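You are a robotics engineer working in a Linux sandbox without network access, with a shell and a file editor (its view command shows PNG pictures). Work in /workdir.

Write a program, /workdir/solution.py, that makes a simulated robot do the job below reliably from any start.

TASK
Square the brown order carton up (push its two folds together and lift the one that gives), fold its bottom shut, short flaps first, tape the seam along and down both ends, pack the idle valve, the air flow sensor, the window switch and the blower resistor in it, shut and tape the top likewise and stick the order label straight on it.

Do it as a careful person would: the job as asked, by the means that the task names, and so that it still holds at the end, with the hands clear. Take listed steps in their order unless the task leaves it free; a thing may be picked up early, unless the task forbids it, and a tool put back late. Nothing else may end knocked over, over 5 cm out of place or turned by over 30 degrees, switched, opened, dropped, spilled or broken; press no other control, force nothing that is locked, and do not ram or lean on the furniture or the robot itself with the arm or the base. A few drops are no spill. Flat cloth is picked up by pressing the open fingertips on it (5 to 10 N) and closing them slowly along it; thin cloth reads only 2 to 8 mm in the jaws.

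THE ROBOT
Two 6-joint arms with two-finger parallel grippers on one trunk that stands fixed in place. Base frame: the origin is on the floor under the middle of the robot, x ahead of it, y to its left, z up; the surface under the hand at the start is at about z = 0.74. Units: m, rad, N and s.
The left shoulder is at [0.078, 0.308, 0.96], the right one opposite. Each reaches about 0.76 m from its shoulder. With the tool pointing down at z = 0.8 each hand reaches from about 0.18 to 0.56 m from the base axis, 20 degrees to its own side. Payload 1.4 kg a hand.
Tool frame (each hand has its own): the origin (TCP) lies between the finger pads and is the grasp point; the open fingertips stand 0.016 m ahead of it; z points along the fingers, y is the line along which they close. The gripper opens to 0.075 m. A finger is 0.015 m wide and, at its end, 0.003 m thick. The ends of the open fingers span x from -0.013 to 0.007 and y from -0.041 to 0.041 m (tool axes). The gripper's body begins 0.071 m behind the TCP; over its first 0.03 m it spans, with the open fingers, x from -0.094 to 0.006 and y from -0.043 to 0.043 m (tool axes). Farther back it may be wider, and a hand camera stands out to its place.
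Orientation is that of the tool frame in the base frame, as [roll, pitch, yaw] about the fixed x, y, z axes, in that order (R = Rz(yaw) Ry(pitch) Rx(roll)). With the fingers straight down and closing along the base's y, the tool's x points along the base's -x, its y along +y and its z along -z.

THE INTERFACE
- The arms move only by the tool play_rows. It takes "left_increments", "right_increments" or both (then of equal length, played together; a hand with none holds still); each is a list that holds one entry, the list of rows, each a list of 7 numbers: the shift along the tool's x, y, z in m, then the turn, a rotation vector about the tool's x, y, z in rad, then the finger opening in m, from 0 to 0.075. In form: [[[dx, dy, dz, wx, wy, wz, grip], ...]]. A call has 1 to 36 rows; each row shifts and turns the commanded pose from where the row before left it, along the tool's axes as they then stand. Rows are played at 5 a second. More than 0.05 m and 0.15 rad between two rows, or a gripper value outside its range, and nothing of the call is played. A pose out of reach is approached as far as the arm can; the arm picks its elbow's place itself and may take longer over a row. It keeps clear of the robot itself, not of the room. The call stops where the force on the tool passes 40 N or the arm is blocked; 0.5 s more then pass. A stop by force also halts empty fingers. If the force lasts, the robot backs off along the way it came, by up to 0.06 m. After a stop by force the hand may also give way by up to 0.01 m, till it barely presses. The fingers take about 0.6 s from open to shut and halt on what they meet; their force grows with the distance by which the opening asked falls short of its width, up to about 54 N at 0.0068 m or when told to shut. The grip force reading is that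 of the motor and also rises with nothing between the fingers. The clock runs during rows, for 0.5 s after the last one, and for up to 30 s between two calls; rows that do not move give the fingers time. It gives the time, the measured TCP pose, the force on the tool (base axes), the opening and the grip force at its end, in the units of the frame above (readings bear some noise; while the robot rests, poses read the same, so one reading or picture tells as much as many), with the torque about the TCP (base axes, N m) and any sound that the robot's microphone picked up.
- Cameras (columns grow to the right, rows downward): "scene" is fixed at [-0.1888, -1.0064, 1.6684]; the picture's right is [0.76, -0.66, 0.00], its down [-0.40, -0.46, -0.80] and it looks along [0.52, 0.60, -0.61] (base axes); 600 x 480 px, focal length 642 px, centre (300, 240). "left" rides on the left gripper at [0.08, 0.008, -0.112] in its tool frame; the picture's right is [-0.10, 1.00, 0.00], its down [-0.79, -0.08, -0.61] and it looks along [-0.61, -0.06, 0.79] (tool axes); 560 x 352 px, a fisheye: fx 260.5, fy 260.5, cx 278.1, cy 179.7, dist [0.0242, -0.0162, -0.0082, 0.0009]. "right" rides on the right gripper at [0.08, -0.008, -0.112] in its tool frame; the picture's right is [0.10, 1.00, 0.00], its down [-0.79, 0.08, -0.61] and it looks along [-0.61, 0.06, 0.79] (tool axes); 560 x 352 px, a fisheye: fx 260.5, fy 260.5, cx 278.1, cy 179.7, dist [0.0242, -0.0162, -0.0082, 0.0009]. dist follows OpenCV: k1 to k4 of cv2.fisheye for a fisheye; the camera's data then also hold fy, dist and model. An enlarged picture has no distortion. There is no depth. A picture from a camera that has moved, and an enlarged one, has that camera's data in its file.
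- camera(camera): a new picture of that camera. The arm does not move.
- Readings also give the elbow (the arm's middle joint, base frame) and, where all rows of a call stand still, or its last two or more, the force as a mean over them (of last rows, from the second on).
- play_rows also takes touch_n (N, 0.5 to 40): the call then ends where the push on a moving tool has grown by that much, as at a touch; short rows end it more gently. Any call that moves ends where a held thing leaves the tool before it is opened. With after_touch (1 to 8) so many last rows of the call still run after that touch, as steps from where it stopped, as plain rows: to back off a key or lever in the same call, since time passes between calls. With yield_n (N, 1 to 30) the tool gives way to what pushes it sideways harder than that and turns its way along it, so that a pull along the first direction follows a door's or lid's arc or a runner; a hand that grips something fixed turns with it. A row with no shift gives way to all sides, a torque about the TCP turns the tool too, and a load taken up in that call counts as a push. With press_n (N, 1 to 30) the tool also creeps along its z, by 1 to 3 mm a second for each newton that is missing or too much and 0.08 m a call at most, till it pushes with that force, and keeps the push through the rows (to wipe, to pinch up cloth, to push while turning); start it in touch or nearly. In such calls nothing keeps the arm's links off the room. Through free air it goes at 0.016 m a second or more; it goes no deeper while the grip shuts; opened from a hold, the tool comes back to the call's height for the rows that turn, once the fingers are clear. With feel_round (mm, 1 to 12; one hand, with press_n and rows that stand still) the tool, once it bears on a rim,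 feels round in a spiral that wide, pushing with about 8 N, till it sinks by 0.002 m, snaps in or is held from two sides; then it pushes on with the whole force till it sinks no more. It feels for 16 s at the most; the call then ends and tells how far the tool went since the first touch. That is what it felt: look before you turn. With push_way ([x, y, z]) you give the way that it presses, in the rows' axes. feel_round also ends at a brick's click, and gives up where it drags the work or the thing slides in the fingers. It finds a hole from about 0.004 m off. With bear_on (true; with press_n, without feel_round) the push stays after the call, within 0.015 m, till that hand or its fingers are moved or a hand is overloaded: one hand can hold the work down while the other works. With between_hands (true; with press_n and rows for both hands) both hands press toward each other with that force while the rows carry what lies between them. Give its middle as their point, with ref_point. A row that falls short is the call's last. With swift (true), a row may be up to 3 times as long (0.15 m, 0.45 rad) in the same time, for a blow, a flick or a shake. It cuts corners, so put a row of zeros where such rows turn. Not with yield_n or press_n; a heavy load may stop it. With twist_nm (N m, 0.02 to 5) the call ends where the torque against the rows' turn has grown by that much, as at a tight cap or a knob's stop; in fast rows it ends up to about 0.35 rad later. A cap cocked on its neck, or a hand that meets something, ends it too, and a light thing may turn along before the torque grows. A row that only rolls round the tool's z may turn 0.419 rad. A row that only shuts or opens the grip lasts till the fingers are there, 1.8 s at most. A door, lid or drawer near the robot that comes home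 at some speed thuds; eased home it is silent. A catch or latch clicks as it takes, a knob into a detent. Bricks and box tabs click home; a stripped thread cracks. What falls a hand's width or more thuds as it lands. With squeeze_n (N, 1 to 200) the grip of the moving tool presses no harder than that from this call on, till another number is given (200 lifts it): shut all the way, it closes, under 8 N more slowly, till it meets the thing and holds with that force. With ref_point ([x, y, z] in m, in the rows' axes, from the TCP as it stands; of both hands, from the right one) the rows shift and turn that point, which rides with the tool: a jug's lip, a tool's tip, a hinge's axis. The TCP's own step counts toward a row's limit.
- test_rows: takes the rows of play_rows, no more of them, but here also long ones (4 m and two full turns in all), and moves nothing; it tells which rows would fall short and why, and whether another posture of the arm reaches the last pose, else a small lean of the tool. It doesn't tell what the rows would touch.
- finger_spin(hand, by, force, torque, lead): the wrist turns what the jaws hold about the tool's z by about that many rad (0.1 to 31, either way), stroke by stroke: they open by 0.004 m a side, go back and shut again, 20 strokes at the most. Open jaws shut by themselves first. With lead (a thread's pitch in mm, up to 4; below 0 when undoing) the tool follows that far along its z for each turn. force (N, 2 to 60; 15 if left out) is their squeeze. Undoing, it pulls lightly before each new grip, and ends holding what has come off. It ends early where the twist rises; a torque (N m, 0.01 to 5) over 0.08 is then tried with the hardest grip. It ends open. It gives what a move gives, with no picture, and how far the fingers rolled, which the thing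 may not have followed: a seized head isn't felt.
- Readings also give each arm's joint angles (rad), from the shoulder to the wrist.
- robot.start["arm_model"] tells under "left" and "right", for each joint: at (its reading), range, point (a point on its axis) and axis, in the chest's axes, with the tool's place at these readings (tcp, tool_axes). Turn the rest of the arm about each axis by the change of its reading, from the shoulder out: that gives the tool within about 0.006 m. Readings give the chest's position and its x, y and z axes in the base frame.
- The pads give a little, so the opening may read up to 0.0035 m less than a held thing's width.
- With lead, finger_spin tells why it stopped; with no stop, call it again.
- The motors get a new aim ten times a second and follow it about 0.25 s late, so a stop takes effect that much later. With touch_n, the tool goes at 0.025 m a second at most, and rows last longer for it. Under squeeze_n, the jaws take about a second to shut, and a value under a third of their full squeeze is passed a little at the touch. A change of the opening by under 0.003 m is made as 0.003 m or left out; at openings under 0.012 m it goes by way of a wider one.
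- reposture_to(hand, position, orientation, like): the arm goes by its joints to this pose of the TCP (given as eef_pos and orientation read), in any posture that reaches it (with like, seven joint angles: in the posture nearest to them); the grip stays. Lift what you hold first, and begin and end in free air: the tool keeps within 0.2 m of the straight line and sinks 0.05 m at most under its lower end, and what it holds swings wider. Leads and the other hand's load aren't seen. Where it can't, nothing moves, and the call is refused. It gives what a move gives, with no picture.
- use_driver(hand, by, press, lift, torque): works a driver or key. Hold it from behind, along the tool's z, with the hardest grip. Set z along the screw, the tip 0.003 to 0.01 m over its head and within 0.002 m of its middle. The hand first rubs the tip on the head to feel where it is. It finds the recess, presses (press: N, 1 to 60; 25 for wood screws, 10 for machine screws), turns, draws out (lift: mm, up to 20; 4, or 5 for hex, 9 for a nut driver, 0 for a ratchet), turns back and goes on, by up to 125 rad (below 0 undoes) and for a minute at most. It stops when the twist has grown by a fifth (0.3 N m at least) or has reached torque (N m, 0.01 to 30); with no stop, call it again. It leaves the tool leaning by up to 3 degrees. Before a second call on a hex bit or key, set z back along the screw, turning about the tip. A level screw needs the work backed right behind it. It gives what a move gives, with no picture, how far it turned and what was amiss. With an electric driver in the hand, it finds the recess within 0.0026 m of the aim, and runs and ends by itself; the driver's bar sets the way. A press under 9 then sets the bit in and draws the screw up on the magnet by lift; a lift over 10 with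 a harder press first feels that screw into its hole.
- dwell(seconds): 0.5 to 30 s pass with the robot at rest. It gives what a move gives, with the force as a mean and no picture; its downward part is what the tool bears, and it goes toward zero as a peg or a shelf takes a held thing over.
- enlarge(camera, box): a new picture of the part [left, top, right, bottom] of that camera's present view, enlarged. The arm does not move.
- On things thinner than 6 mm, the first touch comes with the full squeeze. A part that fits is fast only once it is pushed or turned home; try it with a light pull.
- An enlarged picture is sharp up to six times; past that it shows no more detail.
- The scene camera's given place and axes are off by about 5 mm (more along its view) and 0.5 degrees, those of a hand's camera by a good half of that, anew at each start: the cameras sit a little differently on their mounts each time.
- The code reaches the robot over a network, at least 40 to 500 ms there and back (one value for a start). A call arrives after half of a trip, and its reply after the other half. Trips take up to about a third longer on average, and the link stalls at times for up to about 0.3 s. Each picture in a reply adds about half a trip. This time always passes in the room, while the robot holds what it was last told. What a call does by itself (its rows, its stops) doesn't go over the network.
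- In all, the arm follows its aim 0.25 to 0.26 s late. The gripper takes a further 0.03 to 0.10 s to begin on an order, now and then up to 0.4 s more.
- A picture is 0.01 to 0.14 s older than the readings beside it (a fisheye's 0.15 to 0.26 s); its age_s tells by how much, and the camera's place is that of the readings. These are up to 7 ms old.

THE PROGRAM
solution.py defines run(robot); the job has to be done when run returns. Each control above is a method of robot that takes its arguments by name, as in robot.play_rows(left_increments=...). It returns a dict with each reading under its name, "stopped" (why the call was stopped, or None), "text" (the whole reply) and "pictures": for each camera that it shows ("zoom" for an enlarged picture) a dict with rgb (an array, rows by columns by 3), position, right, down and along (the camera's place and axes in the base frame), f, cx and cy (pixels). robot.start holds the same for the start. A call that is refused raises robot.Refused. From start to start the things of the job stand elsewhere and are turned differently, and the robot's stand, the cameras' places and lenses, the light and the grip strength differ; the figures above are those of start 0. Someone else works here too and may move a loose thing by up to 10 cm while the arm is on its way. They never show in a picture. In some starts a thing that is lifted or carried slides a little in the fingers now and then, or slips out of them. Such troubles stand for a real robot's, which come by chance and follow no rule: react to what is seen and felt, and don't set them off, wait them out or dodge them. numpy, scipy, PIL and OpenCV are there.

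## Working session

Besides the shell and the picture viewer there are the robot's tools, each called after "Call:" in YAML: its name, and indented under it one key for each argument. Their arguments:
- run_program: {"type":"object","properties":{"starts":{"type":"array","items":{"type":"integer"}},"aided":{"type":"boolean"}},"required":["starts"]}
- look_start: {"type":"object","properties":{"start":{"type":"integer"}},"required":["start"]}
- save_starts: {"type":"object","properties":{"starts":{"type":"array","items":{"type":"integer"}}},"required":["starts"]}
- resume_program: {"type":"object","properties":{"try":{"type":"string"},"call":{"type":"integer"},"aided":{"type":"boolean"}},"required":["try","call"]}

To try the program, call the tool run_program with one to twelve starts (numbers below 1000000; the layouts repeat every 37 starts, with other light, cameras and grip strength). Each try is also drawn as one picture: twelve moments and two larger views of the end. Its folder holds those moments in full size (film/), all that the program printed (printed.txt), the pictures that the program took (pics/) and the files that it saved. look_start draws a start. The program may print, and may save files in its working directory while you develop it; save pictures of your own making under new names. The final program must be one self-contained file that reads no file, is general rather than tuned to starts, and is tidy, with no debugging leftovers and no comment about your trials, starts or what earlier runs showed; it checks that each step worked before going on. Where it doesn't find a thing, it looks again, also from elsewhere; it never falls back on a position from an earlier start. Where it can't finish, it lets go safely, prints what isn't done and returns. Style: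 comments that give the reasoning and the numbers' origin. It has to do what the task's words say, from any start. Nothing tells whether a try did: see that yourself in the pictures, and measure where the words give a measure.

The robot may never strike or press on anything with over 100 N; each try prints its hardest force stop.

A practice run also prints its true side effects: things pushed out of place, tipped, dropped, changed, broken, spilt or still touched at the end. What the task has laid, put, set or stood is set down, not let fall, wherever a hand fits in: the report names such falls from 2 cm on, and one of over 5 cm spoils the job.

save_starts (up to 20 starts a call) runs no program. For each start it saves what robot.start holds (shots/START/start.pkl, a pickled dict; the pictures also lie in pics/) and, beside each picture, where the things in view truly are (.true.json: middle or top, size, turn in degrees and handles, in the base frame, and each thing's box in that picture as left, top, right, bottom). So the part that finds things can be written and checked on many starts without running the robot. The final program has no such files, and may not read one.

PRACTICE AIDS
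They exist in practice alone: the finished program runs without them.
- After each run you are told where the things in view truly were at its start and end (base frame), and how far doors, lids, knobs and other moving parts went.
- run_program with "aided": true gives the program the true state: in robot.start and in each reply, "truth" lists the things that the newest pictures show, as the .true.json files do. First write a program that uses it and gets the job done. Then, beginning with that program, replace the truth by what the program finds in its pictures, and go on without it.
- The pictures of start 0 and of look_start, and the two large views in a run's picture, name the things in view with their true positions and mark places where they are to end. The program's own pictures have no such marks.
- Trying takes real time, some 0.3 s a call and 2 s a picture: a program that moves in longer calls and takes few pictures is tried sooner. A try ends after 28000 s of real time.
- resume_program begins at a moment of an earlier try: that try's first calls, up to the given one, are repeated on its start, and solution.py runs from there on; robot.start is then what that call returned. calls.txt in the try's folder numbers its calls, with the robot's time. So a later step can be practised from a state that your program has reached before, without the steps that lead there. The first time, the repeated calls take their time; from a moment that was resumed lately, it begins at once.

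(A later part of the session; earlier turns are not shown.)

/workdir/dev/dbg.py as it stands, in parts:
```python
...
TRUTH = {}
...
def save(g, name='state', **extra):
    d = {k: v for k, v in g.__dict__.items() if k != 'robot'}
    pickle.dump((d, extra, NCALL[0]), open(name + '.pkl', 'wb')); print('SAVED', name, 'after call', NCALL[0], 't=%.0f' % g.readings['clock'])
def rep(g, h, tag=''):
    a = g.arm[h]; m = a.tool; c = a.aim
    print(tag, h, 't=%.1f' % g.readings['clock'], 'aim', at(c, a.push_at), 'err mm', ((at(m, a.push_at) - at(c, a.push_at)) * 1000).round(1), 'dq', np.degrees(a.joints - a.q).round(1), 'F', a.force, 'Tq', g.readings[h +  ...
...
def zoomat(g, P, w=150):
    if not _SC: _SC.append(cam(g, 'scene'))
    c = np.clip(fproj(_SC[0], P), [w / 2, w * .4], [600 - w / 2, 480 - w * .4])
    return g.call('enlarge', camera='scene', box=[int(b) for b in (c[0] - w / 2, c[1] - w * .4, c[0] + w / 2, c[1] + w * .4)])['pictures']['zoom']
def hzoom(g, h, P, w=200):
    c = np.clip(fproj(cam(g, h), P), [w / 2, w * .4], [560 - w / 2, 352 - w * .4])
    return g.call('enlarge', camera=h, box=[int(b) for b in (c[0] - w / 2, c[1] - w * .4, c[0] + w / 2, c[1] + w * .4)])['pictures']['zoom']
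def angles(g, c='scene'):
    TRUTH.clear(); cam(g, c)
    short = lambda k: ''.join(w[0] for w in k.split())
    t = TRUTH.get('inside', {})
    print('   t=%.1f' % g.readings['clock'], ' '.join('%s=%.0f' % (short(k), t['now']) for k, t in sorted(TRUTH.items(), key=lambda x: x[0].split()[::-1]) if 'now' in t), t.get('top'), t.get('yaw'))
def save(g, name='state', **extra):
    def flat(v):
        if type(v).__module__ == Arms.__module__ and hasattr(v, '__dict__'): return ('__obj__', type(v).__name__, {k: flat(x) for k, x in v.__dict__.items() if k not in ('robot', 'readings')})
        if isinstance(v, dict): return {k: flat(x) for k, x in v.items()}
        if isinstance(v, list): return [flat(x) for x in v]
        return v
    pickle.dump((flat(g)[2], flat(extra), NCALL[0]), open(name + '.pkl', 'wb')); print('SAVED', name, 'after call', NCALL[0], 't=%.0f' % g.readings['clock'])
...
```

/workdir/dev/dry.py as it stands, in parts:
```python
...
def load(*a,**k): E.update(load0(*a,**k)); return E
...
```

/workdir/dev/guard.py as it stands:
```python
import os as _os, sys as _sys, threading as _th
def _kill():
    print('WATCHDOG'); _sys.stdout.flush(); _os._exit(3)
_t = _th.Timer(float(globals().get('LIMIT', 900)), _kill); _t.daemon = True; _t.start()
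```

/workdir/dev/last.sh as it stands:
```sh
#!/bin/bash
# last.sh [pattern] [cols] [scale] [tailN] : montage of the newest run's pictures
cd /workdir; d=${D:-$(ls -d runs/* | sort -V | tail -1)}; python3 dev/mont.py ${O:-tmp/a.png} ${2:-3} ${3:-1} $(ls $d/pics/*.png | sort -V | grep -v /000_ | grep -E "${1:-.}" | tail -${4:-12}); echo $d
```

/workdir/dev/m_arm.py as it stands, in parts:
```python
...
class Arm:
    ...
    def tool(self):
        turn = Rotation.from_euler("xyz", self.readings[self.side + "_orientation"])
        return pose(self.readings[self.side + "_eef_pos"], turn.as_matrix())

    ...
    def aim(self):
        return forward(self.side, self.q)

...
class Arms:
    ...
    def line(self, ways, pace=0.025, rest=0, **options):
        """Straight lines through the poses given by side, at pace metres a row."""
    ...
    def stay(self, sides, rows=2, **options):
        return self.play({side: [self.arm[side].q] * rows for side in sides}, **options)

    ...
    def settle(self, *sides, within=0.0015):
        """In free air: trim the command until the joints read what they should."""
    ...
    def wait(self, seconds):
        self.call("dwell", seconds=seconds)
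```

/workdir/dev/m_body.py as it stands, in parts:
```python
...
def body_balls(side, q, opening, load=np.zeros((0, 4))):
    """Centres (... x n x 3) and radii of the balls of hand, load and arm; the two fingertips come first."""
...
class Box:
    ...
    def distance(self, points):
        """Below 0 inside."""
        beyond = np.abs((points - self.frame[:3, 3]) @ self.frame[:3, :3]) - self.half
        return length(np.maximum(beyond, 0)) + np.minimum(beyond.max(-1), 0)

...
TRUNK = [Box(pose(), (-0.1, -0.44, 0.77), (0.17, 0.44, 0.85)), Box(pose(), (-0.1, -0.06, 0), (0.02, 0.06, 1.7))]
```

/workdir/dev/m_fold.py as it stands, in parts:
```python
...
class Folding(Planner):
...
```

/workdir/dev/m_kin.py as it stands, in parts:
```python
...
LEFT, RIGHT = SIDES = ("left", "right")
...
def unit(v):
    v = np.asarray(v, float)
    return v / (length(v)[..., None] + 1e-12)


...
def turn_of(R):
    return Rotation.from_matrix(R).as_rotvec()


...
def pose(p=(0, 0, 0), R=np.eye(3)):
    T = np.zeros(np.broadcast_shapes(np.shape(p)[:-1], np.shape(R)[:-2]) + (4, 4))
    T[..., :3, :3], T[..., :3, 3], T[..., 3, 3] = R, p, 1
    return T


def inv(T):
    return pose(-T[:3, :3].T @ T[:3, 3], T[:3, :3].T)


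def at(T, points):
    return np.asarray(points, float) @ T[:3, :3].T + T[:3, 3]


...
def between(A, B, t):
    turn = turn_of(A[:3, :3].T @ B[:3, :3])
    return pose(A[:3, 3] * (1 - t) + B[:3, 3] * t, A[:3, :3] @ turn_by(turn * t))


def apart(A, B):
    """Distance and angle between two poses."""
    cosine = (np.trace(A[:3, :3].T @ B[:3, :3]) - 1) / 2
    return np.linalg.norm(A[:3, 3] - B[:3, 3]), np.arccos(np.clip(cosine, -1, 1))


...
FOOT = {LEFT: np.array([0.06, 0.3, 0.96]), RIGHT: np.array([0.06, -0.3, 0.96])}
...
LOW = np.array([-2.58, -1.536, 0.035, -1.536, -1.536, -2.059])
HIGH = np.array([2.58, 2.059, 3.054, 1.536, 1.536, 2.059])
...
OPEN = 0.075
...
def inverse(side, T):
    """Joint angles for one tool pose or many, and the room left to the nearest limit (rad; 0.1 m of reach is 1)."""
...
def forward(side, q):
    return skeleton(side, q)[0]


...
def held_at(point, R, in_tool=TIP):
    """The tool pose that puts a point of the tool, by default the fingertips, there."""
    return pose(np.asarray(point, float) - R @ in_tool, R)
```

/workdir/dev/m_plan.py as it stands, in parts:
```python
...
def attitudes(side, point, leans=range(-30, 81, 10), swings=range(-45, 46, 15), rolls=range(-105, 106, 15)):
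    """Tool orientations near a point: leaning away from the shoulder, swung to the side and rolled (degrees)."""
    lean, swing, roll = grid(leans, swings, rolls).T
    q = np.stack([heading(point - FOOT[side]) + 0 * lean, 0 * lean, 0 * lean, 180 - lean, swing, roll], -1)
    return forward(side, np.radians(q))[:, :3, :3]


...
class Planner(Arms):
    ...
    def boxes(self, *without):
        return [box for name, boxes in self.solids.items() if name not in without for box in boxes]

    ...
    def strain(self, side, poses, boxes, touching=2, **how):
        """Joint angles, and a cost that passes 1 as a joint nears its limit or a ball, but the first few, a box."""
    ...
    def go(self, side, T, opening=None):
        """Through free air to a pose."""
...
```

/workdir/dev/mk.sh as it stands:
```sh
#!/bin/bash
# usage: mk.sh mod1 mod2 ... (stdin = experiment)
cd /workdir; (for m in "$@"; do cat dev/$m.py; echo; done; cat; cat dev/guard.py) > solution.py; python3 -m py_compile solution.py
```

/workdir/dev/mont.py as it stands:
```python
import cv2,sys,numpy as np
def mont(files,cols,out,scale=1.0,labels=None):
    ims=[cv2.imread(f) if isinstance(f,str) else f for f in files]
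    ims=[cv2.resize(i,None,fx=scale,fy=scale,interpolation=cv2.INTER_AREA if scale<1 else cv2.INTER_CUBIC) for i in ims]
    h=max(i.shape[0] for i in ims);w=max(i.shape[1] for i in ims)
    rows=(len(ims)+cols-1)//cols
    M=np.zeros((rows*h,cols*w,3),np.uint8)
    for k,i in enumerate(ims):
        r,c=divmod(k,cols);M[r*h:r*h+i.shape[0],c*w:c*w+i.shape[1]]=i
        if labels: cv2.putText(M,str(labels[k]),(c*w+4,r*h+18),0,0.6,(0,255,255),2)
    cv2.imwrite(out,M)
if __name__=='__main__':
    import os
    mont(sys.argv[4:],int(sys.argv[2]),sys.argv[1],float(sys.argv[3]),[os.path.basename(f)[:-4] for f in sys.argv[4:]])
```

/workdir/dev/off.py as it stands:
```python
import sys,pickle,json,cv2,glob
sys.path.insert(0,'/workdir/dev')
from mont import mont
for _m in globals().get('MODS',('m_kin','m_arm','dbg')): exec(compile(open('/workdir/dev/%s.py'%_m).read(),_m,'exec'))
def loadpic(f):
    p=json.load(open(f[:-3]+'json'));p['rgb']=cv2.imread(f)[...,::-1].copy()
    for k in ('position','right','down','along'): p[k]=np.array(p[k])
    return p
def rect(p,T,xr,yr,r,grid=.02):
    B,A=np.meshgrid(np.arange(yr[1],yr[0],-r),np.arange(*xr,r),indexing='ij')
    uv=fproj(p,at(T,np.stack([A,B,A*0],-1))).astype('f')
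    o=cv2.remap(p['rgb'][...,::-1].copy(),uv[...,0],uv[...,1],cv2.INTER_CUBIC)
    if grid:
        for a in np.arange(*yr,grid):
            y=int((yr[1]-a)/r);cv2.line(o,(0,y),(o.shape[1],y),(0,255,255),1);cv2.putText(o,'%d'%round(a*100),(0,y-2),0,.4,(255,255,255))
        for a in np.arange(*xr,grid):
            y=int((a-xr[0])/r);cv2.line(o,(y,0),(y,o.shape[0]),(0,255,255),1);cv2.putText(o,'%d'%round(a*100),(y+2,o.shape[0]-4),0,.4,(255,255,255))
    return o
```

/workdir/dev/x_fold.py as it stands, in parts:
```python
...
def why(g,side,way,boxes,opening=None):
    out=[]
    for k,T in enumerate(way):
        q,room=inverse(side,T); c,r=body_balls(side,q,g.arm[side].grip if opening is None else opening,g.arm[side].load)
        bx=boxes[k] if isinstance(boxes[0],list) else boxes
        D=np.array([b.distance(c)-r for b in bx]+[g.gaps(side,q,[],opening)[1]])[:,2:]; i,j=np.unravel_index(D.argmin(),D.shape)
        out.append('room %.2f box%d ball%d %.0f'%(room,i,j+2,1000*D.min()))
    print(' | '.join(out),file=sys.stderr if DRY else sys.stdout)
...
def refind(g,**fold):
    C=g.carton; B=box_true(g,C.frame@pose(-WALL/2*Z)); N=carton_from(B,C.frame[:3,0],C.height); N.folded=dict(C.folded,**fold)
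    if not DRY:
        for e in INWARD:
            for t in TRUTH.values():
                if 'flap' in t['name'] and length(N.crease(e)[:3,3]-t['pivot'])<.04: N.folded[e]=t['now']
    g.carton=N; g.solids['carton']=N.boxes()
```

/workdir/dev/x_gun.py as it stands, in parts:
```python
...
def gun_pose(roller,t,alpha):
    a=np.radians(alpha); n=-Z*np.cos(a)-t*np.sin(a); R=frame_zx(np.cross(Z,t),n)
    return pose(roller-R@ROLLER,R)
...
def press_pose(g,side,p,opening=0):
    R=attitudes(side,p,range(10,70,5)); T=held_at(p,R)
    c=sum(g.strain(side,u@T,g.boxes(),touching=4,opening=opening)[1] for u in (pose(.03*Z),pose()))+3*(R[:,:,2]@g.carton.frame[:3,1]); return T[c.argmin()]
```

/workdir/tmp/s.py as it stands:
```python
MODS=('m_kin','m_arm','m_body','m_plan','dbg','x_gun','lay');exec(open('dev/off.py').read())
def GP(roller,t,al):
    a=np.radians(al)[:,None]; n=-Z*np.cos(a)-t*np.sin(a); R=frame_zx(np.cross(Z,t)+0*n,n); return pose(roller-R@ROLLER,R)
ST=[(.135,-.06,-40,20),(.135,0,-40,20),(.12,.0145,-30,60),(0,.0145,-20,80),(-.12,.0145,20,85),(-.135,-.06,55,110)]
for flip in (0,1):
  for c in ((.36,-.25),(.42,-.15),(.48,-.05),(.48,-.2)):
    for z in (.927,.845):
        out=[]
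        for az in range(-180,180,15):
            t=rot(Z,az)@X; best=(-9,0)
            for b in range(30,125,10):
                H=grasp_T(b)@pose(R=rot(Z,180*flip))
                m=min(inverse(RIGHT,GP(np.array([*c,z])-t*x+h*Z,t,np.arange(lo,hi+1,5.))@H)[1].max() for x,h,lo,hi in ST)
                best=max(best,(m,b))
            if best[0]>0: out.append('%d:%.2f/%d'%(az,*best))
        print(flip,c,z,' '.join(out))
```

View /workdir/tmp/a.png

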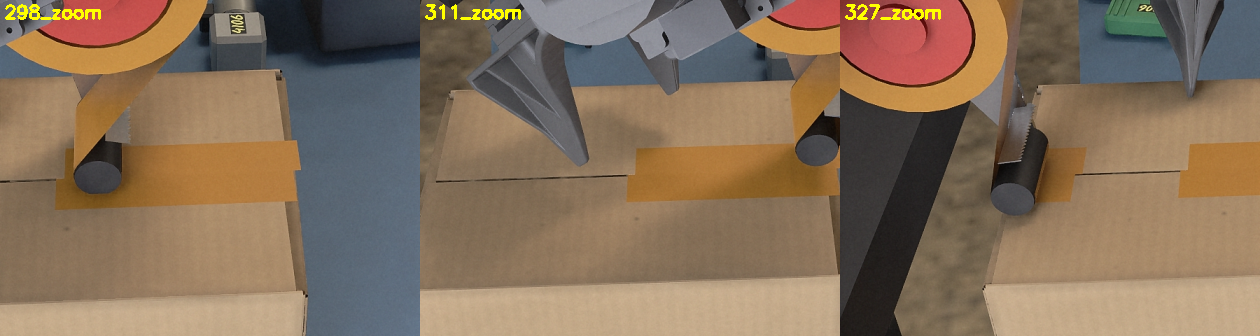

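```bash
cd /workdir && cat > tmp/run.py <<'E'
def run(robot):
    g=Folding(robot); e=load(g,'042_start12','side'); R=g.arm['right']; L=g.arm['left']; H=e['H']
    C=g.carton; ev=C.frame[:3,0]
    P=lambda x,z,a: gun_pose(at(g.carton.frame,(x,0,z)),-g.carton.frame[:3,0],a)@H
    def look(x,z):
        rep(g,RIGHT); angles(g); zoomat(g,at(g.carton.frame,(x,0,z)),170)
    g.line({RIGHT:P(.08,.05,30)},pace=.015); g.line({LEFT:pose(.04*Z)@L.aim},pace=.008,push={LEFT:0*Z})
    G=R.aim@inv(H); c=at(G,(.07,-.01,-.03))
    Rs=attitudes(LEFT,c,range(0,91,10),range(-70,71,10)); al=Rs@np.array([-.61,-.06,.79]); T=held_at(c-.3*unit(G[:3,2]-.2*Z),Rs,np.array([.08,.008,-.112]))
    cost=g.strain(LEFT,T,g.boxes(),touching=0)[1]+20*(1-Rs[:,:,2]@unit(G[:3,2]-.2*Z)); g.go(LEFT,T[cost.argmin()],OPEN); g.wait(.5); hzoom(g,LEFT,c,220); print('GUN',(R.tool@inv(H)).round(4).tolist()); angles(g,'left'); print(TRUTH.get('red tape gun'))
    p=at(C.frame,(-.135,0,-.06)); Rs=attitudes(LEFT,p,range(0,91,10),range(-70,71,10)); T=held_at(p,Rs)
    cost=g.strain(LEFT,T,g.boxes(),opening=0)[1]+g.strain(LEFT,pose(.08*ev)@T,TRUNK,opening=0)[1]+g.strain(LEFT,pose(.013*ev)@T,g.boxes(),opening=0)[1]; T=T[cost.argmin()]; why(g,LEFT,[T],g.boxes(),0)
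    g.go(LEFT,T,0); g.line({LEFT:pose(.08*ev)@T},pace=.008); g.line({LEFT:pose(.06*ev)@T},pace=.008); g.carton.frame=pose(.07*ev)@C.frame; refind(g)
    T=press_pose(g,LEFT,at(g.carton.frame,(-.01,.06,.002))); why(g,LEFT,[T],g.boxes(),0); ev=g.carton.frame[:3,0]
    g.go(LEFT,pose(.02*Z)@T,0); g.line({LEFT:T},pace=.005); g.stay([LEFT],5,push={LEFT:-18*Z})
    g.line({RIGHT:P(.0,.035,30)},pace=.012); g.settle(RIGHT)
    g.line({RIGHT:P(.0,.0145,30)},pace=.004,push={RIGHT:-6*Z}); rep(g,RIGHT)
    g.line({RIGHT:P(-.115,.0145,45)},pace=.008,push={RIGHT:-7*Z})
    look(-.1,0); save(g,'corner',H=H)
    g.line({RIGHT:[P(-.133,.014,50),P(-.137,0,55)]},pace=.004,push={RIGHT:0*ev}); look(-.12,0)
    g.line({RIGHT:P(-.135,-.012,55)},pace=.003,push={RIGHT:6*ev}); look(-.12,0)
    for z in (-.025,-.04,-.055,-.07): g.line({RIGHT:P(-.135,z,55)},pace=.004); look(-.12,-.02)
    save(g,'down',H=H)
    for a in (45,35,25,10):
        g.line({RIGHT:P(-.135-(45-a)*.0007,-.055,a)},pace=.01,push={RIGHT:3*ev}); look(-.12,-.02)
E
dev/mk.sh m_kin m_arm m_body m_plan m_carton m_fold dbg x_gun x_fold < tmp/run.py; python3 dev/dry.py 2>&1 | tail -3
```

```text
sol.Failed: the left arm finds no clear way
```

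```bash
cd /workdir && python3 dev/dry.py 2>&1 | tail -20; cat dev/dry.py
```

```text
room 0.78 box1 ball26 20
Traceback (most recent call last):
  File "/workdir/dev/dry.py", line 25, in <module>
    with contextlib.redirect_stdout(io.StringIO()): ns['run'](Fake())
                                                    ~~~~~~~~~^^^^^^^^
  File "/workdir/solution.py", line 778, in run
    g.go(LEFT,T,0); g.line({LEFT:pose(.08*ev)@T},pace=.008); g.line({LEFT:pose(.06*ev)@T},pace=.008); g.carton.frame=pose(.07*ev)@C.frame; refind(g)
    ~~~~^^^^^^^^^^
  File "/workdir/solution.py", line 490, in go
    path = self.route(side, np.clip(goal, LOW, HIGH), opening)
  File "/workdir/solution.py", line 481, in route
    raise Failed("the %s arm finds no clear way" % side)
sol.Failed: the left arm finds no clear way


import pickle,sys,io,contextlib,os,traceback
src=open('/workdir/solution.py').read(); src=src[:src.index('import os as _os')] if 'import os as _os' in src else src
ns={'__name__':'sol'}; exec(compile(src,'/workdir/solution.py','exec'),ns); np=ns['np']
st=pickle.load(open('/workdir/shots/%s/start.pkl'%(sys.argv[1] if len(sys.argv)>1 else 12),'rb'))
class Fake:
    start=st
    class Refused(Exception): pass
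low=[]
def call(self,control,**a):
    for h,arm in self.arm.items():
        T=arm.aim; self.readings[h+'_eef_pos']=T[:3,3]; self.readings[h+'_orientation']=ns['Rotation'].from_matrix(T[:3,:3]).as_euler('xyz'); self.readings[h+'_finger_gap']=arm.grip
    return dict(self.readings,stopped=None,text='',pictures=dict(st['pictures'],zoom=st['pictures']['scene']))
ns['Arms'].call=call; ns['save']=lambda *a,**k:None
play0=ns['Arms'].play
def play(self,paths,**k):
    for h,p in paths.items():
        q,m=ns['inverse'](h,ns['forward'](h,np.array(p)))
        if m.min()<.03: low.append('line %d %s room %.2f q %s'%([f for f in traceback.extract_stack() if f.name=='run'][-1].lineno,h,m.min(),np.degrees(q[m.argmin()]).round()))
    return play0(self,paths,**k)
ns['Arms'].play=play
load0=ns['load']; E={}
def load(*a,**k): E.update(load0(*a,**k)); return E
ns['load']=load; ns['box_true']=lambda g,guess=None:E.__setitem__('B',guess if guess is not None else E['B']) or E['B']
try:
    with contextlib.redirect_stdout(io.StringIO()): ns['run'](Fake())
    print('dry ok')
except Exception: print(traceback.format_exc()[-900:])
print('\n'.join(low))
```

```bash
cd /workdir && python3 - <<'E'
s=open('tmp/run.py').read()
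s=s.replace("    p=at(C.frame,(-.135,0,-.06));","    g.go(RIGHT,forward(RIGHT,R.q-[.8,0,0,0,0,0])); p=at(C.frame,(-.135,0,-.05));")
s=s.replace("g.line({RIGHT:P(.0,.035,30)},pace=.012)","g.go(RIGHT,P(.0,.035,30))")
open('tmp/run.py','w').write(s)
E
dev/mk.sh m_kin m_arm m_body m_plan m_carton m_fold dbg x_gun x_fold < tmp/run.py; python3 dev/dry.py 2>&1 | tail -8
```

```text
room 0.78 box1 ball26 18
room 0.86 box9 ball2 9
dry ok
```

Call:
resume_program:
  try: "042_start12"
  call: 274
  aided: true

```text
start 12: the program crashed; ended at 384 s after 11 calls; force stops 0; side effects: wj tape gun is still touched; picture: runs/043_start12/film.png
truly, at the start (base frame, m): idle valve middle [0.483, 0.214, 0.759], turned 80.0 degrees; brown order carton inside top [0.418, 0.004, 0.829], turned -80.0 degrees; air flow sensor middle [0.234, 0.353, 0.754], turned 81.0 degrees; window switch middle [0.346, 0.389, 0.756], turned 45.0 degrees; blower resistor middle [0.275, 0.27, 0.756], turned 174.0 degrees; order label middle [0.566, 0.279, 0.816], turned -80.0 degrees; brown order carton front bottom flap middle [0.37, -0.005, 0.743], turned to 0.0 degrees (shut 90.0, open 0.0); brown order carton left bottom flap middle [0.367, 0.03, 0.749], turned to 0.0 degrees (shut 90.0, open 0.0); brown order carton back bottom flap middle [0.4, -0.172, 0.752], turned to 0.0 degrees (shut 90.0, open 0.0); brown order carton left wall middle [0.456, 0.046, 0.749], turned to 2.0 degrees (shut 90.0, open 0.0); brown order carton right bottom flap middle [0.41, -0.206, 0.746], turned to -0.0 degrees (shut 90.0, open 0.0); brown order carton back wall middle [0.492, -0.155, 0.752], turned to 178.0 degrees (shut 90.0, open 0.0); brown order carton right wall middle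 [0.498, -0.19, 0.746], turned to 2.0 degrees (shut 90.0, open 0.0); brown order carton left top flap middle [0.544, 0.062, 0.749], turned to 0.0 degrees (shut 90.0, open 0.0); brown order carton front top flap middle [0.554, 0.028, 0.743], turned to 0.0 degrees (shut 90.0, open 0.0); label feeder middle [0.592, 0.284, 0.778], turned -80.0 degrees
truly, at the end (base frame, m): brown order carton middle [0.394, -0.045, 0.877], turned -179.0 degrees; idle valve middle [0.483, 0.223, 0.759], turned 93.0 degrees; brown order carton inside top [0.395, -0.131, 0.922], turned -179.0 degrees; air flow sensor middle [0.234, 0.353, 0.754], turned 81.0 degrees; window switch middle [0.346, 0.389, 0.756], turned 45.0 degrees; blower resistor middle [0.275, 0.27, 0.756], turned 174.0 degrees; order label middle [0.566, 0.28, 0.816], turned -80.0 degrees; brown order carton right wall middle [0.271, -0.133, 0.877], turned to 88.5 degrees (shut 90.0, open 0.0); red tape gun middle [0.437, -0.463, 1.12], turned -46.0 degrees; brown order carton right top flap middle [0.271, -0.133, 0.787], turned to -0.0 degrees (shut 90.0, open 0.0); brown order carton right bottom flap middle [0.314, -0.133, 0.924], turned to 90.0 degrees (shut 90.0, open 0.0); brown order carton back bottom flap middle [0.391, -0.175, 0.928], turned to 90.2 degrees (shut 90.0, open 0.0); brown order carton back wall middle [0.392, -0.218, 0.877], turned to 91.5 degrees (shut 90.0, open 0.0); brown order carton front bottom flap middle [0.395, -0.088, 0.928], turned to 90.2 degrees (shut 90.0, open 0.0); brown order carton back top flap middle [0.392, -0.219, 0.783], turned to -0.5 degrees (shut 90.0, open 0.0); brown order carton front top flap middle [0.394, -0.046, 0.783], turned to 1.4 degrees (shut 90.0, open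 0.0)
truly, parts that move: brown order carton front bottom flap turns from 90 (shut) to 0 (open) degrees: 0 at the start, 0 to 90.3 on the way, 90.2 at the end; brown order carton left bottom flap turns from 90 (shut) to 0 (open) degrees: 0 at the start, 0 to 90.4 on the way, 90 at the end; brown order carton back bottom flap turns from 90 (shut) to 0 (open) degrees: 0 at the start, 0 to 90.3 on the way, 90.2 at the end; brown order carton left wall turns from 90 (shut) to 0 (open) degrees: 2 at the start, 2 to 88.5 on the way, 88.5 at the end; brown order carton right bottom flap turns from 90 (shut) to 0 (open) degrees: -0 at the start, -0 to 90.1 on the way, 90 at the end; brown order carton back wall turns from 90 (shut) to 0 (open) degrees: 178 at the start, 91.5 to 178 on the way, 91.5 at the end; brown order carton right wall turns from 90 (shut) to 0 (open) degrees: 2 at the start, 2 to 88.5 on the way, 88.5 at the end; brown order carton left top flap turns from 90 (shut) to 0 (open) degrees: 0 at the start, 0 to 1.1 on the way, 1.1 at the end
GUN [[0.4983, 0.8661, 0.0391, 0.4414], [0.0147, 0.0366, -0.9992, -0.1396], [-0.8669, 0.4985, 0.0056, 1.1203], [0.0, 0.0, 0.0, 1.0]]
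   t=367.7 bbf=90 fbf=90 lbf=90 rbf=90 bw=92 lw=88 rw=88 [0.391, -0.137, 0.922] -177.0
{'name': 'red tape gun', 'centre': [0.44, -0.14, 1.118], 'size': [0.307, 0.125, 0.058], 'yaw': 1.0, 'tilt': 89, 'foot_top_z': [0.954, 1.282], 'handles': [[0.377, -0.141, 1.189]]}
room 0.78 box1 ball26 18
   >> [283] left hand out of reach, approached as far as the arm can: row 35 (row 35: the arm would meet the robot's body; short by 0.006 m and 0.0 rad)
   >> [284] left hand out of reach, approached as far as the arm can: row 9 (row 9: the arm would meet the robot's body; short by 0.016 m and 0.105 rad)
   >> [285] left hand out of reach, approached as far as the arm can: row 1 (row 1: the arm would meet the robot's body; short by 0.01 m and 0.07 rad)
Traceback (most recent call last):
  File "solution.py", line 778, in run
    g.go(LEFT,T,0); g.line({LEFT:pose(.08*ev)@T},pace=.008); g.line({LEFT:pose(.06*ev)@T},pace=.008); g.carton.frame=pose(.07*ev)@C.frame; refind(g)
    ~~~~^^^^^^^^^^
  File "solution.py", line 493, in go
    raise Failed("the %s arm is blocked on its way" % side)
<run_path>.Failed: the left arm is blocked on its way
```

```bash
cd /workdir && dev/last.sh 'zoom' 4 0.6 12; head -16 runs/043*/printed.txt | cut -c1-220
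```

```text
runs/043_start12
GUN [[0.4983, 0.8661, 0.0391, 0.4414], [0.0147, 0.0366, -0.9992, -0.1396], [-0.8669, 0.4985, 0.0056, 1.1203], [0.0, 0.0, 0.0, 1.0]]
   t=367.7 bbf=90 fbf=90 lbf=90 rbf=90 bw=92 lw=88 rw=88 [0.391, -0.137, 0.922] -177.0
{'name': 'red tape gun', 'centre': [0.44, -0.14, 1.118], 'size': [0.307, 0.125, 0.058], 'yaw': 1.0, 'tilt': 89, 'foot_top_z': [0.954, 1.282], 'handles': [[0.377, -0.141, 1.189]]}
room 0.78 box1 ball26 18
   >> [283] left hand out of reach, approached as far as the arm can: row 35 (row 35: the arm would meet the robot's body; short by 0.006 m and 0.0 rad)
   >> [284] left hand out of reach, approached as far as the arm can: row 9 (row 9: the arm would meet the robot's body; short by 0.016 m and 0.105 rad)
   >> [285] left hand out of reach, approached as far as the arm can: row 1 (row 1: the arm would meet the robot's body; short by 0.01 m and 0.07 rad)
Traceback (most recent call last):
  File "solution.py", line 778, in run
    g.go(LEFT,T,0); g.line({LEFT:pose(.08*ev)@T},pace=.008); g.line({LEFT:pose(.06*ev)@T},pace=.008); g.carton.frame=pose(.07*ev)@C.frame; refind(g)
    ~~~~^^^^^^^^^^
  File "solution.py", line 493, in go
```

View /workdir/tmp/a.png

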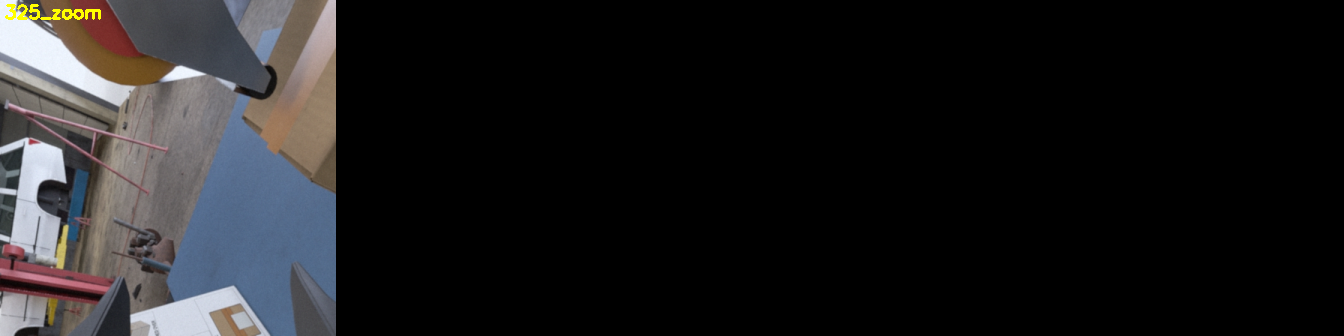

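```bash
cd /workdir && cat > tmp/t.py <<'E'
MODS=('m_kin','m_arm','m_body','m_plan','dbg','x_gun','lay');exec(open('dev/off.py').read())
G=np.array([[0.4983, 0.8661, 0.0391, 0.4414], [0.0147, 0.0366, -0.9992, -0.1396], [-0.8669, 0.4985, 0.0056, 1.1203], [0.0, 0.0, 0.0, 1.0]])
ims=[rect(loadpic(f),G@pose(-.029*Z),(-.18,.18),(-.1,.1),.0005) for f in sorted(glob.glob('runs/043_start12/pics/32[45]*.png'))]
cv2.imwrite('tmp/a.png',np.hstack(ims))
E
python3 tmp/t.py; grep -n "test_rows" -r dev/*.py | head -3
cat > tmp/run.py <<'E'
def run(robot):
    g=Folding(robot); rng=np.random.default_rng(0); out=[]
    g.go(LEFT,forward(LEFT,np.radians([0,0,90,70,0,0]))); g.go(RIGHT,forward(RIGHT,np.radians([-60,0,90,70,0,0])))
    def probe(side,T):
        S=inv(g.arm[side].sent)@T
        r=robot.test_rows(**{side+'_increments':[[[float(v) for v in (*S[:3,3],*turn_of(S[:3,:3]),.075)]]]}); return r['text']
    for stage in (0,1):
        n=0
        for i in range(60000):
            q=rng.uniform(LOW+.1,HIGH-.1); q[0]=rng.uniform(-1.5,.3)
            T=forward(LEFT,q)
            if T[0,3]<.2 or T[2,2]>.1 or inverse(LEFT,T)[1]<.05 or np.abs(inverse(LEFT,T)[0]-q).max()>.01: continue
            c,r=body_balls(LEFT,q,.075); d=min((b.distance(c)-r)[:-4].min() for b in TRUNK)
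            if stage:
                if d<.05: continue
                c2,r2=body_balls(RIGHT,g.arm[RIGHT].joints,.075); d=(cdist(c,c2)-r[:,None]-r2).min()
            if not -.01<d<.07: continue
            out.append((stage,q,g.arm[RIGHT].joints,probe(LEFT,T),g.arm[LEFT].sent)); n+=1
            if n>=(250,120)[stage]: break
        g.go(RIGHT,forward(RIGHT,np.radians([20,15,90,55,20,0])))
    pickle.dump(out,open('probe.pkl','wb')); print(out[0][3]); print(out[1][3])
E
dev/mk.sh m_kin m_arm m_body m_plan m_carton m_fold dbg x_gun x_fold < tmp/run.py
```

```text
(no output)
```

View /workdir/tmp/a.png

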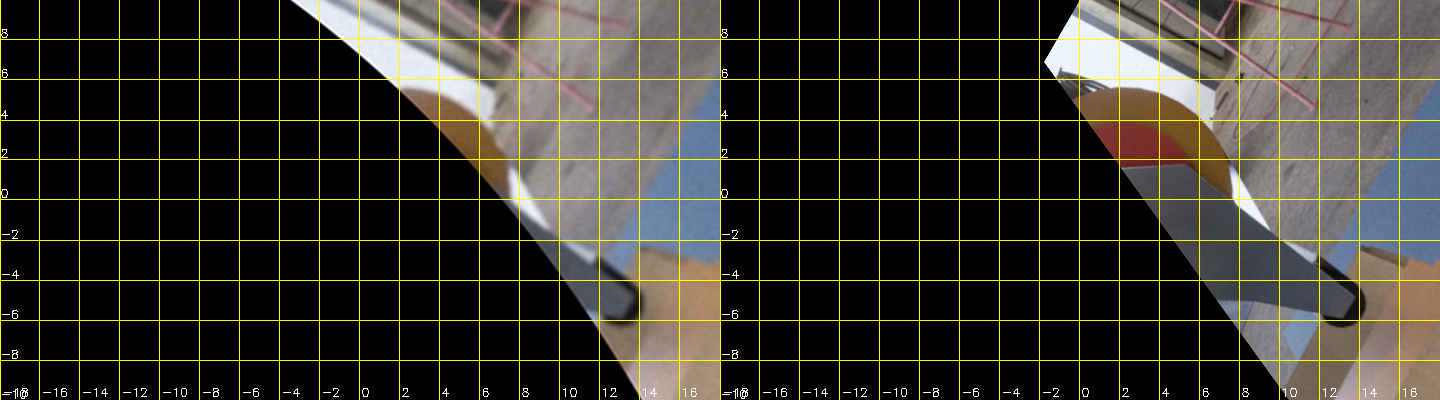

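Call:
run_program:
  starts: [12]
  aided: true

```text
start 12: the program ran to its end; ended at 41 s after 374 calls; force stops 0; side effects: none; picture: runs/044_start12/film.png
truly, at the start (base frame, m): idle valve middle [0.483, 0.214, 0.759], turned 80.0 degrees; brown order carton inside top [0.418, 0.004, 0.829], turned -80.0 degrees; air flow sensor middle [0.234, 0.353, 0.754], turned 81.0 degrees; window switch middle [0.346, 0.389, 0.756], turned 45.0 degrees; blower resistor middle [0.275, 0.27, 0.756], turned 174.0 degrees; order label middle [0.566, 0.279, 0.816], turned -80.0 degrees; brown order carton front bottom flap middle [0.37, -0.005, 0.743], turned to 0.0 degrees (shut 90.0, open 0.0); brown order carton left bottom flap middle [0.367, 0.03, 0.749], turned to 0.0 degrees (shut 90.0, open 0.0); brown order carton back bottom flap middle [0.4, -0.172, 0.752], turned to 0.0 degrees (shut 90.0, open 0.0); brown order carton left wall middle [0.456, 0.046, 0.749], turned to 2.0 degrees (shut 90.0, open 0.0); brown order carton right bottom flap middle [0.41, -0.206, 0.746], turned to -0.0 degrees (shut 90.0, open 0.0); brown order carton back wall middle [0.492, -0.155, 0.752], turned to 178.0 degrees (shut 90.0, open 0.0); brown order carton right wall middle [0.498, -0.19, 0.746], turned to 2.0 degrees (shut 90.0, open 0.0); brown order carton left top flap middle [0.544, 0.062, 0.749], turned to 0.0 degrees (shut 90.0, open 0.0); brown order carton front top flap middle [0.554, 0.028, 0.743], turned to 0.0 degrees (shut 90.0, open 0.0); label feeder middle [0.592, 0.284, 0.778], turned -80.0 degrees
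truly, at the end (base frame, m): idle valve middle [0.483, 0.214, 0.759], turned 80.0 degrees; brown order carton inside top [0.418, 0.004, 0.829], turned -80.0 degrees; air flow sensor middle [0.234, 0.353, 0.754], turned 81.0 degrees; window switch middle [0.346, 0.389, 0.756], turned 45.0 degrees; blower resistor middle [0.275, 0.27, 0.756], turned 174.0 degrees; order label middle [0.566, 0.279, 0.816], turned -80.0 degrees; brown order carton back bottom flap middle [0.4, -0.172, 0.752], turned to 0.0 degrees (shut 90.0, open 0.0); brown order carton right bottom flap middle [0.41, -0.206, 0.746], turned to -0.0 degrees (shut 90.0, open 0.0); brown order carton back wall middle [0.492, -0.155, 0.752], turned to 178.0 degrees (shut 90.0, open 0.0); brown order carton front bottom flap middle [0.37, -0.005, 0.743], turned to 0.0 degrees (shut 90.0, open 0.0); brown order carton right wall middle [0.498, -0.19, 0.746], turned to 2.0 degrees (shut 90.0, open 0.0); brown order carton left bottom flap middle [0.367, 0.03, 0.749], turned to 0.0 degrees (shut 90.0, open 0.0); brown order carton left wall middle [0.456, 0.046, 0.749], turned to 2.0 degrees (shut 90.0, open 0.0); brown order carton back top flap middle [0.584, -0.139, 0.752], turned to 0.0 degrees (shut 90.0, open 0.0); brown order carton right top flap middle [0.587, -0.174, 0.746], turned to -0.0 degrees (shut 90.0, open 0.0); brown order carton front top flap middle [0.554, 0.028, 0.743], turned to 0.0 degrees (shut 90.0, open 0.0)
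truly, parts that move: brown order carton front bottom flap turns from 90 (shut) to 0 (open) degrees: 0 at the start, 0 to 0 on the way, 0 at the end; brown order carton left bottom flap turns from 90 (shut) to 0 (open) degrees: 0 at the start, 0 to 0 on the way, 0 at the end; brown order carton back bottom flap turns from 90 (shut) to 0 (open) degrees: 0 at the start, 0 to 0 on the way, 0 at the end; brown order carton left wall turns from 90 (shut) to 0 (open) degrees: 2 at the start, 2 to 2 on the way, 2 at the end; brown order carton right bottom flap turns from 90 (shut) to 0 (open) degrees: -0 at the start, -0 to -0 on the way, -0 at the end; brown order carton back wall turns from 90 (shut) to 0 (open) degrees: 178 at the start, 178 to 178 on the way, 178 at the end; brown order carton right wall turns from 90 (shut) to 0 (open) degrees: 2 at the start, 2 to 2 on the way, 2 at the end; brown order carton left top flap turns from 90 (shut) to 0 (open) degrees: 0 at the start, 0 to 0 on the way, 0 at the end
every row is in reach
every row is in reach
```

```bash
cd /workdir && cat > tmp/t.py <<'E'
MODS=('m_kin','m_arm','m_body','m_plan','dbg','x_gun','lay');exec(open('dev/off.py').read())
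import collections,re
out=pickle.load(open('runs/044_start12/probe.pkl','rb'))
print(collections.Counter((s,re.sub(r'[-\d.]+','#',t)[:230]) for s,_,_,t,_ in out))
for s,q,q2,t,T0 in out:
    if 'meet' in t:
        c,r=body_balls(LEFT,q,.075)
        if s==0: D=np.array([(b.distance(c)-r)[:-4] for b in TRUNK])
        else: c2,r2=body_balls(RIGHT,q2,.075); D=(cdist(c2,c)-r-r2[:,None])
        i,j=np.unravel_index(D.argmin(),D.shape)
        if D.min()>0.008: print(s,i,j,round(D.min()*1000),c[j].round(2),np.degrees(q).round(),re.findall(r'short by [^)]*?rad',t))
E
python3 tmp/t.py | cut -c1-1500 | head -60
```

```text
Counter({(0, 'every row is in reach'): 225, (1, 'every row is in reach'): 88, (1, 'left hand would fall short: row # (row #: the arm would meet the other arm; short by # m and # rad; another posture of the arm reaches the last pose)'): 18, (0, "left hand would fall short: row # (row #: the arm would meet the robot's body; short by # m and # rad; another posture of the arm reaches the last pose)"): 14, (1, 'left hand would fall short: row # (row #: the arm would meet the other arm; short by # m and # rad; no clear posture reaches the last pose from here; it does with the tool turned by [#, #, #] rad about the base axes)'): 10, (0, "left hand would fall short: row # (row #: the arm would meet the robot's body; short by # m and # rad; no clear posture reaches the last pose from here; it does with the tool turned by [#, #, #] rad about the base axes)"): 6, (0, 'left hand would fall short: row # (row #: joint # at its end (# is at the shoulder); short by # m and # rad; another posture of the arm reaches the last pose)'): 4, (1, 'left hand would fall short: row # (row #: joint # at its end (# is at the shoulder); short by # m and # rad; another posture of the arm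 reaches the last pose)'): 4, (0, 'left hand would fall short: row # (row #: joint # at its end (# is at the shoulder); short by # m and # rad; no clear posture reaches the last pose from here; it does with the tool turned by [#, #, #] rad about the base axes)'): 1})
0 0 1 66 [0.18 0.33 0.92] [-48. -47. 150.  71.  23.  87.] ['short by 0.021 m and 0.244 rad']
0 0 18 41 [0.16 0.27 0.7 ] [-22.  59. 140. -24. -35.  21.] ['short by 0.123 m and 0.244 rad']
0 0 21 52 [0.27 0.01 0.78] [-55.  76.  98. -57. -49. 106.] ['short by 0.172 m and 0.855 rad']
0 0 19 36 [0.24 0.18 0.75] [ -34.   80.  110.   77.   81. -112.] ['short by 0.113 m and 0.506 rad']
0 0 24 14 [ 0.23 -0.07  0.84] [-66.  92.  62.  33.  14. -58.] ['short by 0.307 m and 0.157 rad']
0 0 21 17 [0.2  0.21 0.71] [-32.  95. 126. -81. -10. 112.] ['short by 0.152 m and 0.716 rad']
0 0 23 11 [0.21 0.24 0.73] [-21. 103. 129. -78.  58. -91.] ['short by 0.178 m and 0.524 rad']
0 0 21 38 [0.23 0.18 0.71] [-36.  93. 118. -47.  -8. -12.] ['short by 0.269 m and 0.227 rad']
0 0 22 32 [0.26 0.11 0.88] [-44. 108.  75.  80.  56. 106.] ['short by 0.17 m and 1.03 rad']
0 0 0 29 [0.21 0.39 0.85] [  1.  -4. 144.  44.  16.  -4.] ['short by 0.023 m and 0.035 rad']
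0 0 23 45 [0.22 0.33 0.7 ] [ 10. 109. 119. -68. -67. -37.] ['short by 0.258 m and 0.646 rad']
0 0 24 52 [ 0.26 -0.02  0.86] [-57.  85.  81.  52.  24. -59.] ['short by 0.208 m and 0.332 rad']
0 0 21 25 [0.24 0.24 0.87] [-18.  53. 150. -35.  31. -31.] ['short by 0.125 m and 0.14 rad']
0 0 21 19 [0.23 0.34 0.75] [ 13.  86. 133. -39. -33.  12.] ['short by 0.253 m and 0.297 rad']
1 5 20 27 [ 0.39 -0.22  0.93] [-57.  88.  33.  -8. -31. -16.] ['short by 0.253 m and 0.524 rad']
1 1 20 48 [ 0.38 -0.22  0.9 ] [ -58.   90.   36.  -12.  -41. -105.] ['short by 0.275 m and 0.576 rad']
1 1 20 58 [ 0.33 -0.19  0.9 ] [-61.  70.  73. -19.  -8. -19.] ['short by 0.208 m and 0.349 rad']
1 1 20 30 [ 0.42 -0.16  0.87] [-52.  80.  58. -14.   8.  24.] ['short by 0.207 m and 0.454 rad']
1 1 20 13 [ 0.38 -0.14  0.9 ] [-54.  62.  78.   9.  76.  15.] ['short by 0.13 m and 0.471 rad']
1 18 21 15 [ 0.27 -0.18  0.97] [-67.  79.  34.  -2.   3.  48.] ['short by 0.156 m and 0.436 rad']
1 0 20 25 [ 0.36 -0.1   0.9 ] [-53.  72.  84. -65. -35. -53.] ['short by 0.08 m and 0.209 rad']
1 0 21 17 [ 0.35 -0.02  0.94] [-48.  57.  86.  17.  69. -86.] ['short by 0.046 m and 0.14 rad']
1 0 18 28 [ 0.42 -0.08  0.93] [-59.  82.  36.  81.  49.  83.] ['short by 0.202 m and 1.344 rad']
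1 1 20 15 [ 0.43 -0.17  0.89] [-52.  91.  39. -29.  22.  51.] ['short by 0.247 m and 0.681 rad']
1 0 23 38 [ 0.32 -0.09  0.91] [-56.  82.  51.  22. -40.  48.] ['short by 0.199 m and 0.628 rad']
1 1 8 58 [ 0.39 -0.18  0.88] [-68.  86.  35.  15.  74.  49.] ['short by 0.258 m and 0.873 rad']
```

```bash
cd /workdir && cat > tmp/t.py <<'E'
MODS=('m_kin','m_arm','m_body','m_plan','dbg','x_gun','lay');exec(open('dev/off.py').read())
import collections,re
out=pickle.load(open('runs/044_start12/probe.pkl','rb'))
def cl(s,q,q2):
    c,r=body_balls(LEFT,q,.075)
    if s==0: D=np.array([(b.distance(c)-r)[:-4] for b in TRUNK])
    else: c2,r2=body_balls(RIGHT,q2,.075); D=(cdist(c2,c)-r-r2[:,None])
    i,j=np.unravel_index(D.argmin(),D.shape); own=(cdist(c[:19],np.vstack([c[-4:],FOOT[LEFT]-.05*Z,FOOT[LEFT]-.1*Z]))-r[:19,None]-.048).min()
    return round(D.min()*1000),int(i),int(j),c[j].round(2),round(own*1000)
ok={0:[],1:[]}
for s,q,q2,t,T0 in out:
    T=forward(LEFT,q)
    if 'meet' in t:
        d=float(re.findall(r'short by ([\d.]+)',t)[0]); f=1-d/apart(T0,T)[0]; qq,room=inverse(LEFT,between(T0,T,f))
        print(s,cl(s,qq,q2),np.degrees(qq).round(),round(room,2))
    elif 'every' in t: ok[s].append(cl(s,q,q2))
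for s in ok:
    best={}
    for o in ok[s]:
        k=o[1:3] if s==0 else o[2]
        if k not in best or o[0]<best[k][0]: best[k]=o
    print(s,[(k,v[0]) for k,v in sorted(best.items())], sorted(o[4] for o in ok[s])[:5])
E
python3 tmp/t.py | cut -c1-600 | head -60
```

```text
0 (-3, 0, 19, array([0.21, 0.12, 0.86]), 163) [-51.  42. 156. -68.  53. -27.] 0.32
0 (77, 0, 1, array([0.19, 0.32, 0.93]), 3) [-38. -41. 145.  67.  21.  83.] 0.36
0 (-22, 0, 18, array([0.18, 0.29, 0.82]), 47) [-14.  26. 147.   0. -26.  17.] 0.49
0 (0, 0, 21, array([0.2 , 0.12, 0.88]), 200) [-51.  48. 143. -84. -23.  62.] 0.08
0 (-4, 0, 21, array([0.21, 0.19, 0.87]), 166) [-35.  54. 151. -59.  44. -66.] 0.41
0 (-18, 0, 18, array([0.18, 0.26, 0.86]), 48) [-27.  13. 146.  13.  62. -22.] 0.46
0 (-12, 0, 18, array([0.18, 0.11, 0.86]), 150) [-42.  27. 125.  22.  14. -36.] 0.87
0 (2, 0, 19, array([ 0.2 , -0.24,  0.88]), 297) [-75.  73.  63. -30.  28. 109.] 0.16
0 (7, 0, 18, array([0.12, 0.14, 0.89]), 92) [-36.   5. 159. -27. -30. -40.] 0.27
0 (-5, 0, 21, array([0.21, 0.22, 0.87]), 164) [-29.  54. 154. -68.  -0.  75.] 0.35
0 (3, 0, 21, array([0.19, 0.28, 0.9 ]), 113) [ -8.  49. 166. -75.  32. -49.] 0.16
0 (-5, 0, 18, array([0.17, 0.14, 0.87]), 119) [-33.   7. 146.   5.  12. -42.] 0.51
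0 (-22, 0, 18, array([0.18, 0.25, 0.81]), 59) [-17.  26. 148. -10.  -5.  -4.] 0.47
0 (-4, 0, 19, array([0.21, 0.13, 0.82]), 142) [-49.  46. 146. -14.  57.  98.] 0.34
0 (-10, 0, 19, array([0.2 , 0.21, 0.85]), 92) [-32.  48. 170. -80.  67. -87.] 0.09
0 (45, 0, 0, array([0.22, 0.38, 0.86]), -14) [  1.  -6. 140.  48.  15.  -3.] 0.62
0 (-2, 0, 18, array([0.17, 0.27, 0.88]), 42) [  9.  16. 149.   3. -36. -11.] 0.46
0 (-11, 0, 18, array([0.17, 0.15, 0.87]), 114) [-38.  30. 125.  35.  26. -36.] 0.88
0 (-21, 0, 18, array([0.18, 0.25, 0.84]), 53) [-11.  13. 151.  -2.  22. -19.] 0.42
0 (-8, 0, 18, array([0.17, 0.31, 0.87]), 36) [  6.  12. 147.   9. -18.   4.] 0.48
1 (-22, 0, 14, array([ 0.37, -0.06,  0.96]), 251) [-46.  29. 107.  -4. -18. -18.] 1.2
1 (-11, 0, 11, array([ 0.38, -0.09,  0.97]), 206) [-41.  32.  96.  24. -33. -60.] 0.95
1 (6, 21, 1, array([ 0.35, -0.13,  1.19]), 236) [-43.  18.  60.  52. -21. -68.] 0.41
1 (-12, 18, 20, array([ 0.27, -0.16,  1.02]), 285) [-65.  50.  92. -37.  47. -10.] 0.71
1 (12, 6, 21, array([ 0.41, -0.02,  0.98]), 123) [-43.  61.  68.  62. -56. -22.] 0.46
1 (-25, 3, 18, array([ 0.43, -0.15,  0.96]), 248) [ -49.   57.  102.  -73.   64. -114.] 0.07
1 (3, 4, 20, array([ 0.34, -0.05,  1.01]), 251) [-51.  31. 113.  -7.  -4. -22.] 1.09
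1 (3, 6, 20, array([ 0.4 , -0.03,  1.  ]), 270) [-44.  38. 105.  -7.  11.   6.] 1.23
1 (1, 10, 20, array([ 0.39, -0.03,  1.03]), 177) [-45.  30.  99.  32.  54.  -8.] 0.59
1 (-40, 4, 14, array([ 0.36, -0.1 ,  0.99]), 262) [-54.  31.  95.   5.  10.  22.] 1.25
1 (-9, 8, 20, array([ 0.33, -0.08,  1.06]), 182) [-55.  28.  98.  29.  55.  -2.] 0.58
1 (7, 2, 20, array([ 0.4 , -0.03,  0.99]), 172) [-44.  36.  97.  37.  53. -12.] 0.6
1 (-30, 18, 20, array([ 0.29, -0.16,  1.06]), 295) [-63.  42.  89. -11.  13.  28.] 1.06
1 (-4, 0, 20, array([ 0.36, -0.04,  0.96]), 265) [-49.  51. 108. -56. -33. -47.] 0.56
1 (5, 0, 14, array([ 0.36, -0.06,  0.92]), 127) [-41.  59.  65.  69. -78. -38.] 0.17
1 (-1, 20, 0, array([ 0.5 , -0.12,  1.15]), 282) [-30.  34.  57.  27. -69.  66.] 0.33
1 (-31, 18, 20, array([ 0.25, -0.2 ,  1.05]), 289) [-69.  49.  82. -20.  63. -13.] 0.44
1 (-1, 0, 20, array([ 0.41, -0.05,  0.95]), 259) [-45.  46.  93.  19.  56. -37.] 0.55
1 (5, 0, 20, array([ 0.4 , -0.04,  0.95]), 257) [-45.  43. 102.   7.  61. -73.] 0.46
1 (13, 12, 20, array([ 0.43, -0.02,  1.03]), 117) [-41.  40.  75.  74.  28.  31.] 0.25
1 (-2, 10, 20, array([ 0.39, -0.03,  1.05]), 264) [-44.  32. 105. -11.  27.  15.] 1.06
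1 (8, 10, 21, array([ 0.41, -0.01,  1.04]), 221) [-42.  53.  69.  31. -27. -45.] 0.59
1 (3, 19, 2, array([ 0.38, -0.13,  1.13]), 244) [-40.  35.  47.  64. -68.  59.] 0.21
1 (7, 0, 20, array([ 0.38, -0.03,  0.97]), 253) [-46.  37. 109.   5. -26.  24.] 1.08
1 (2, 8, 20, array([ 0.35, -0.06,  1.08]), 154) [-51.  26.  94.  44.  47.  -8.] 0.72
1 (9, 12, 20, array([ 0.46, -0.03,  1.03]), 134) [-40.  48.  62.  75. -18.  29.] 0.24
1 (-2, 12, 20, array([ 0.44, -0.02,  1.07]), 289) [-40.  38.  95. -16.  15.  14.] 1.24
1 (-2, 10, 20, array([ 0.39, -0.03,  1.08]), 105) [-45.  34.  75.  78.  33.  27.] 0.18
0 [((0, 0), 7), ((0, 1), 5), ((0, 3), 1), ((0, 5), 51), ((0, 8), 21), ((0, 9), 0), ((0, 11), 3), ((0, 12), 12), ((0, 13), 7), ((0, 14), 49), ((0, 18), -7), ((0, 19), -5), ((0, 21), -9), ((0, 22), 0), ((0, 23), -5), ((0, 24), -2), ((0, 25), 37), ((1, 18), 20), ((1, 19), 64), ((1, 20), 18), ((1, 21), 19), ((1, 22), 28), ((1, 23), 67), ((1, 24), 48), ((1, 25), 22)] [-1, 14, 16, 18, 20]
1 [(0, -7), (1, 5), (5, 18), (6, 0), (7, 46), (8, -9), (9, 23), (10, 7), (11, -1), (12, -9), (13, -2), (14, 11), (18, -4), (19, 21), (20, 8), (21, 34), (23, 53), (24, 53)] [85, 91, 96, 119, 122]
```

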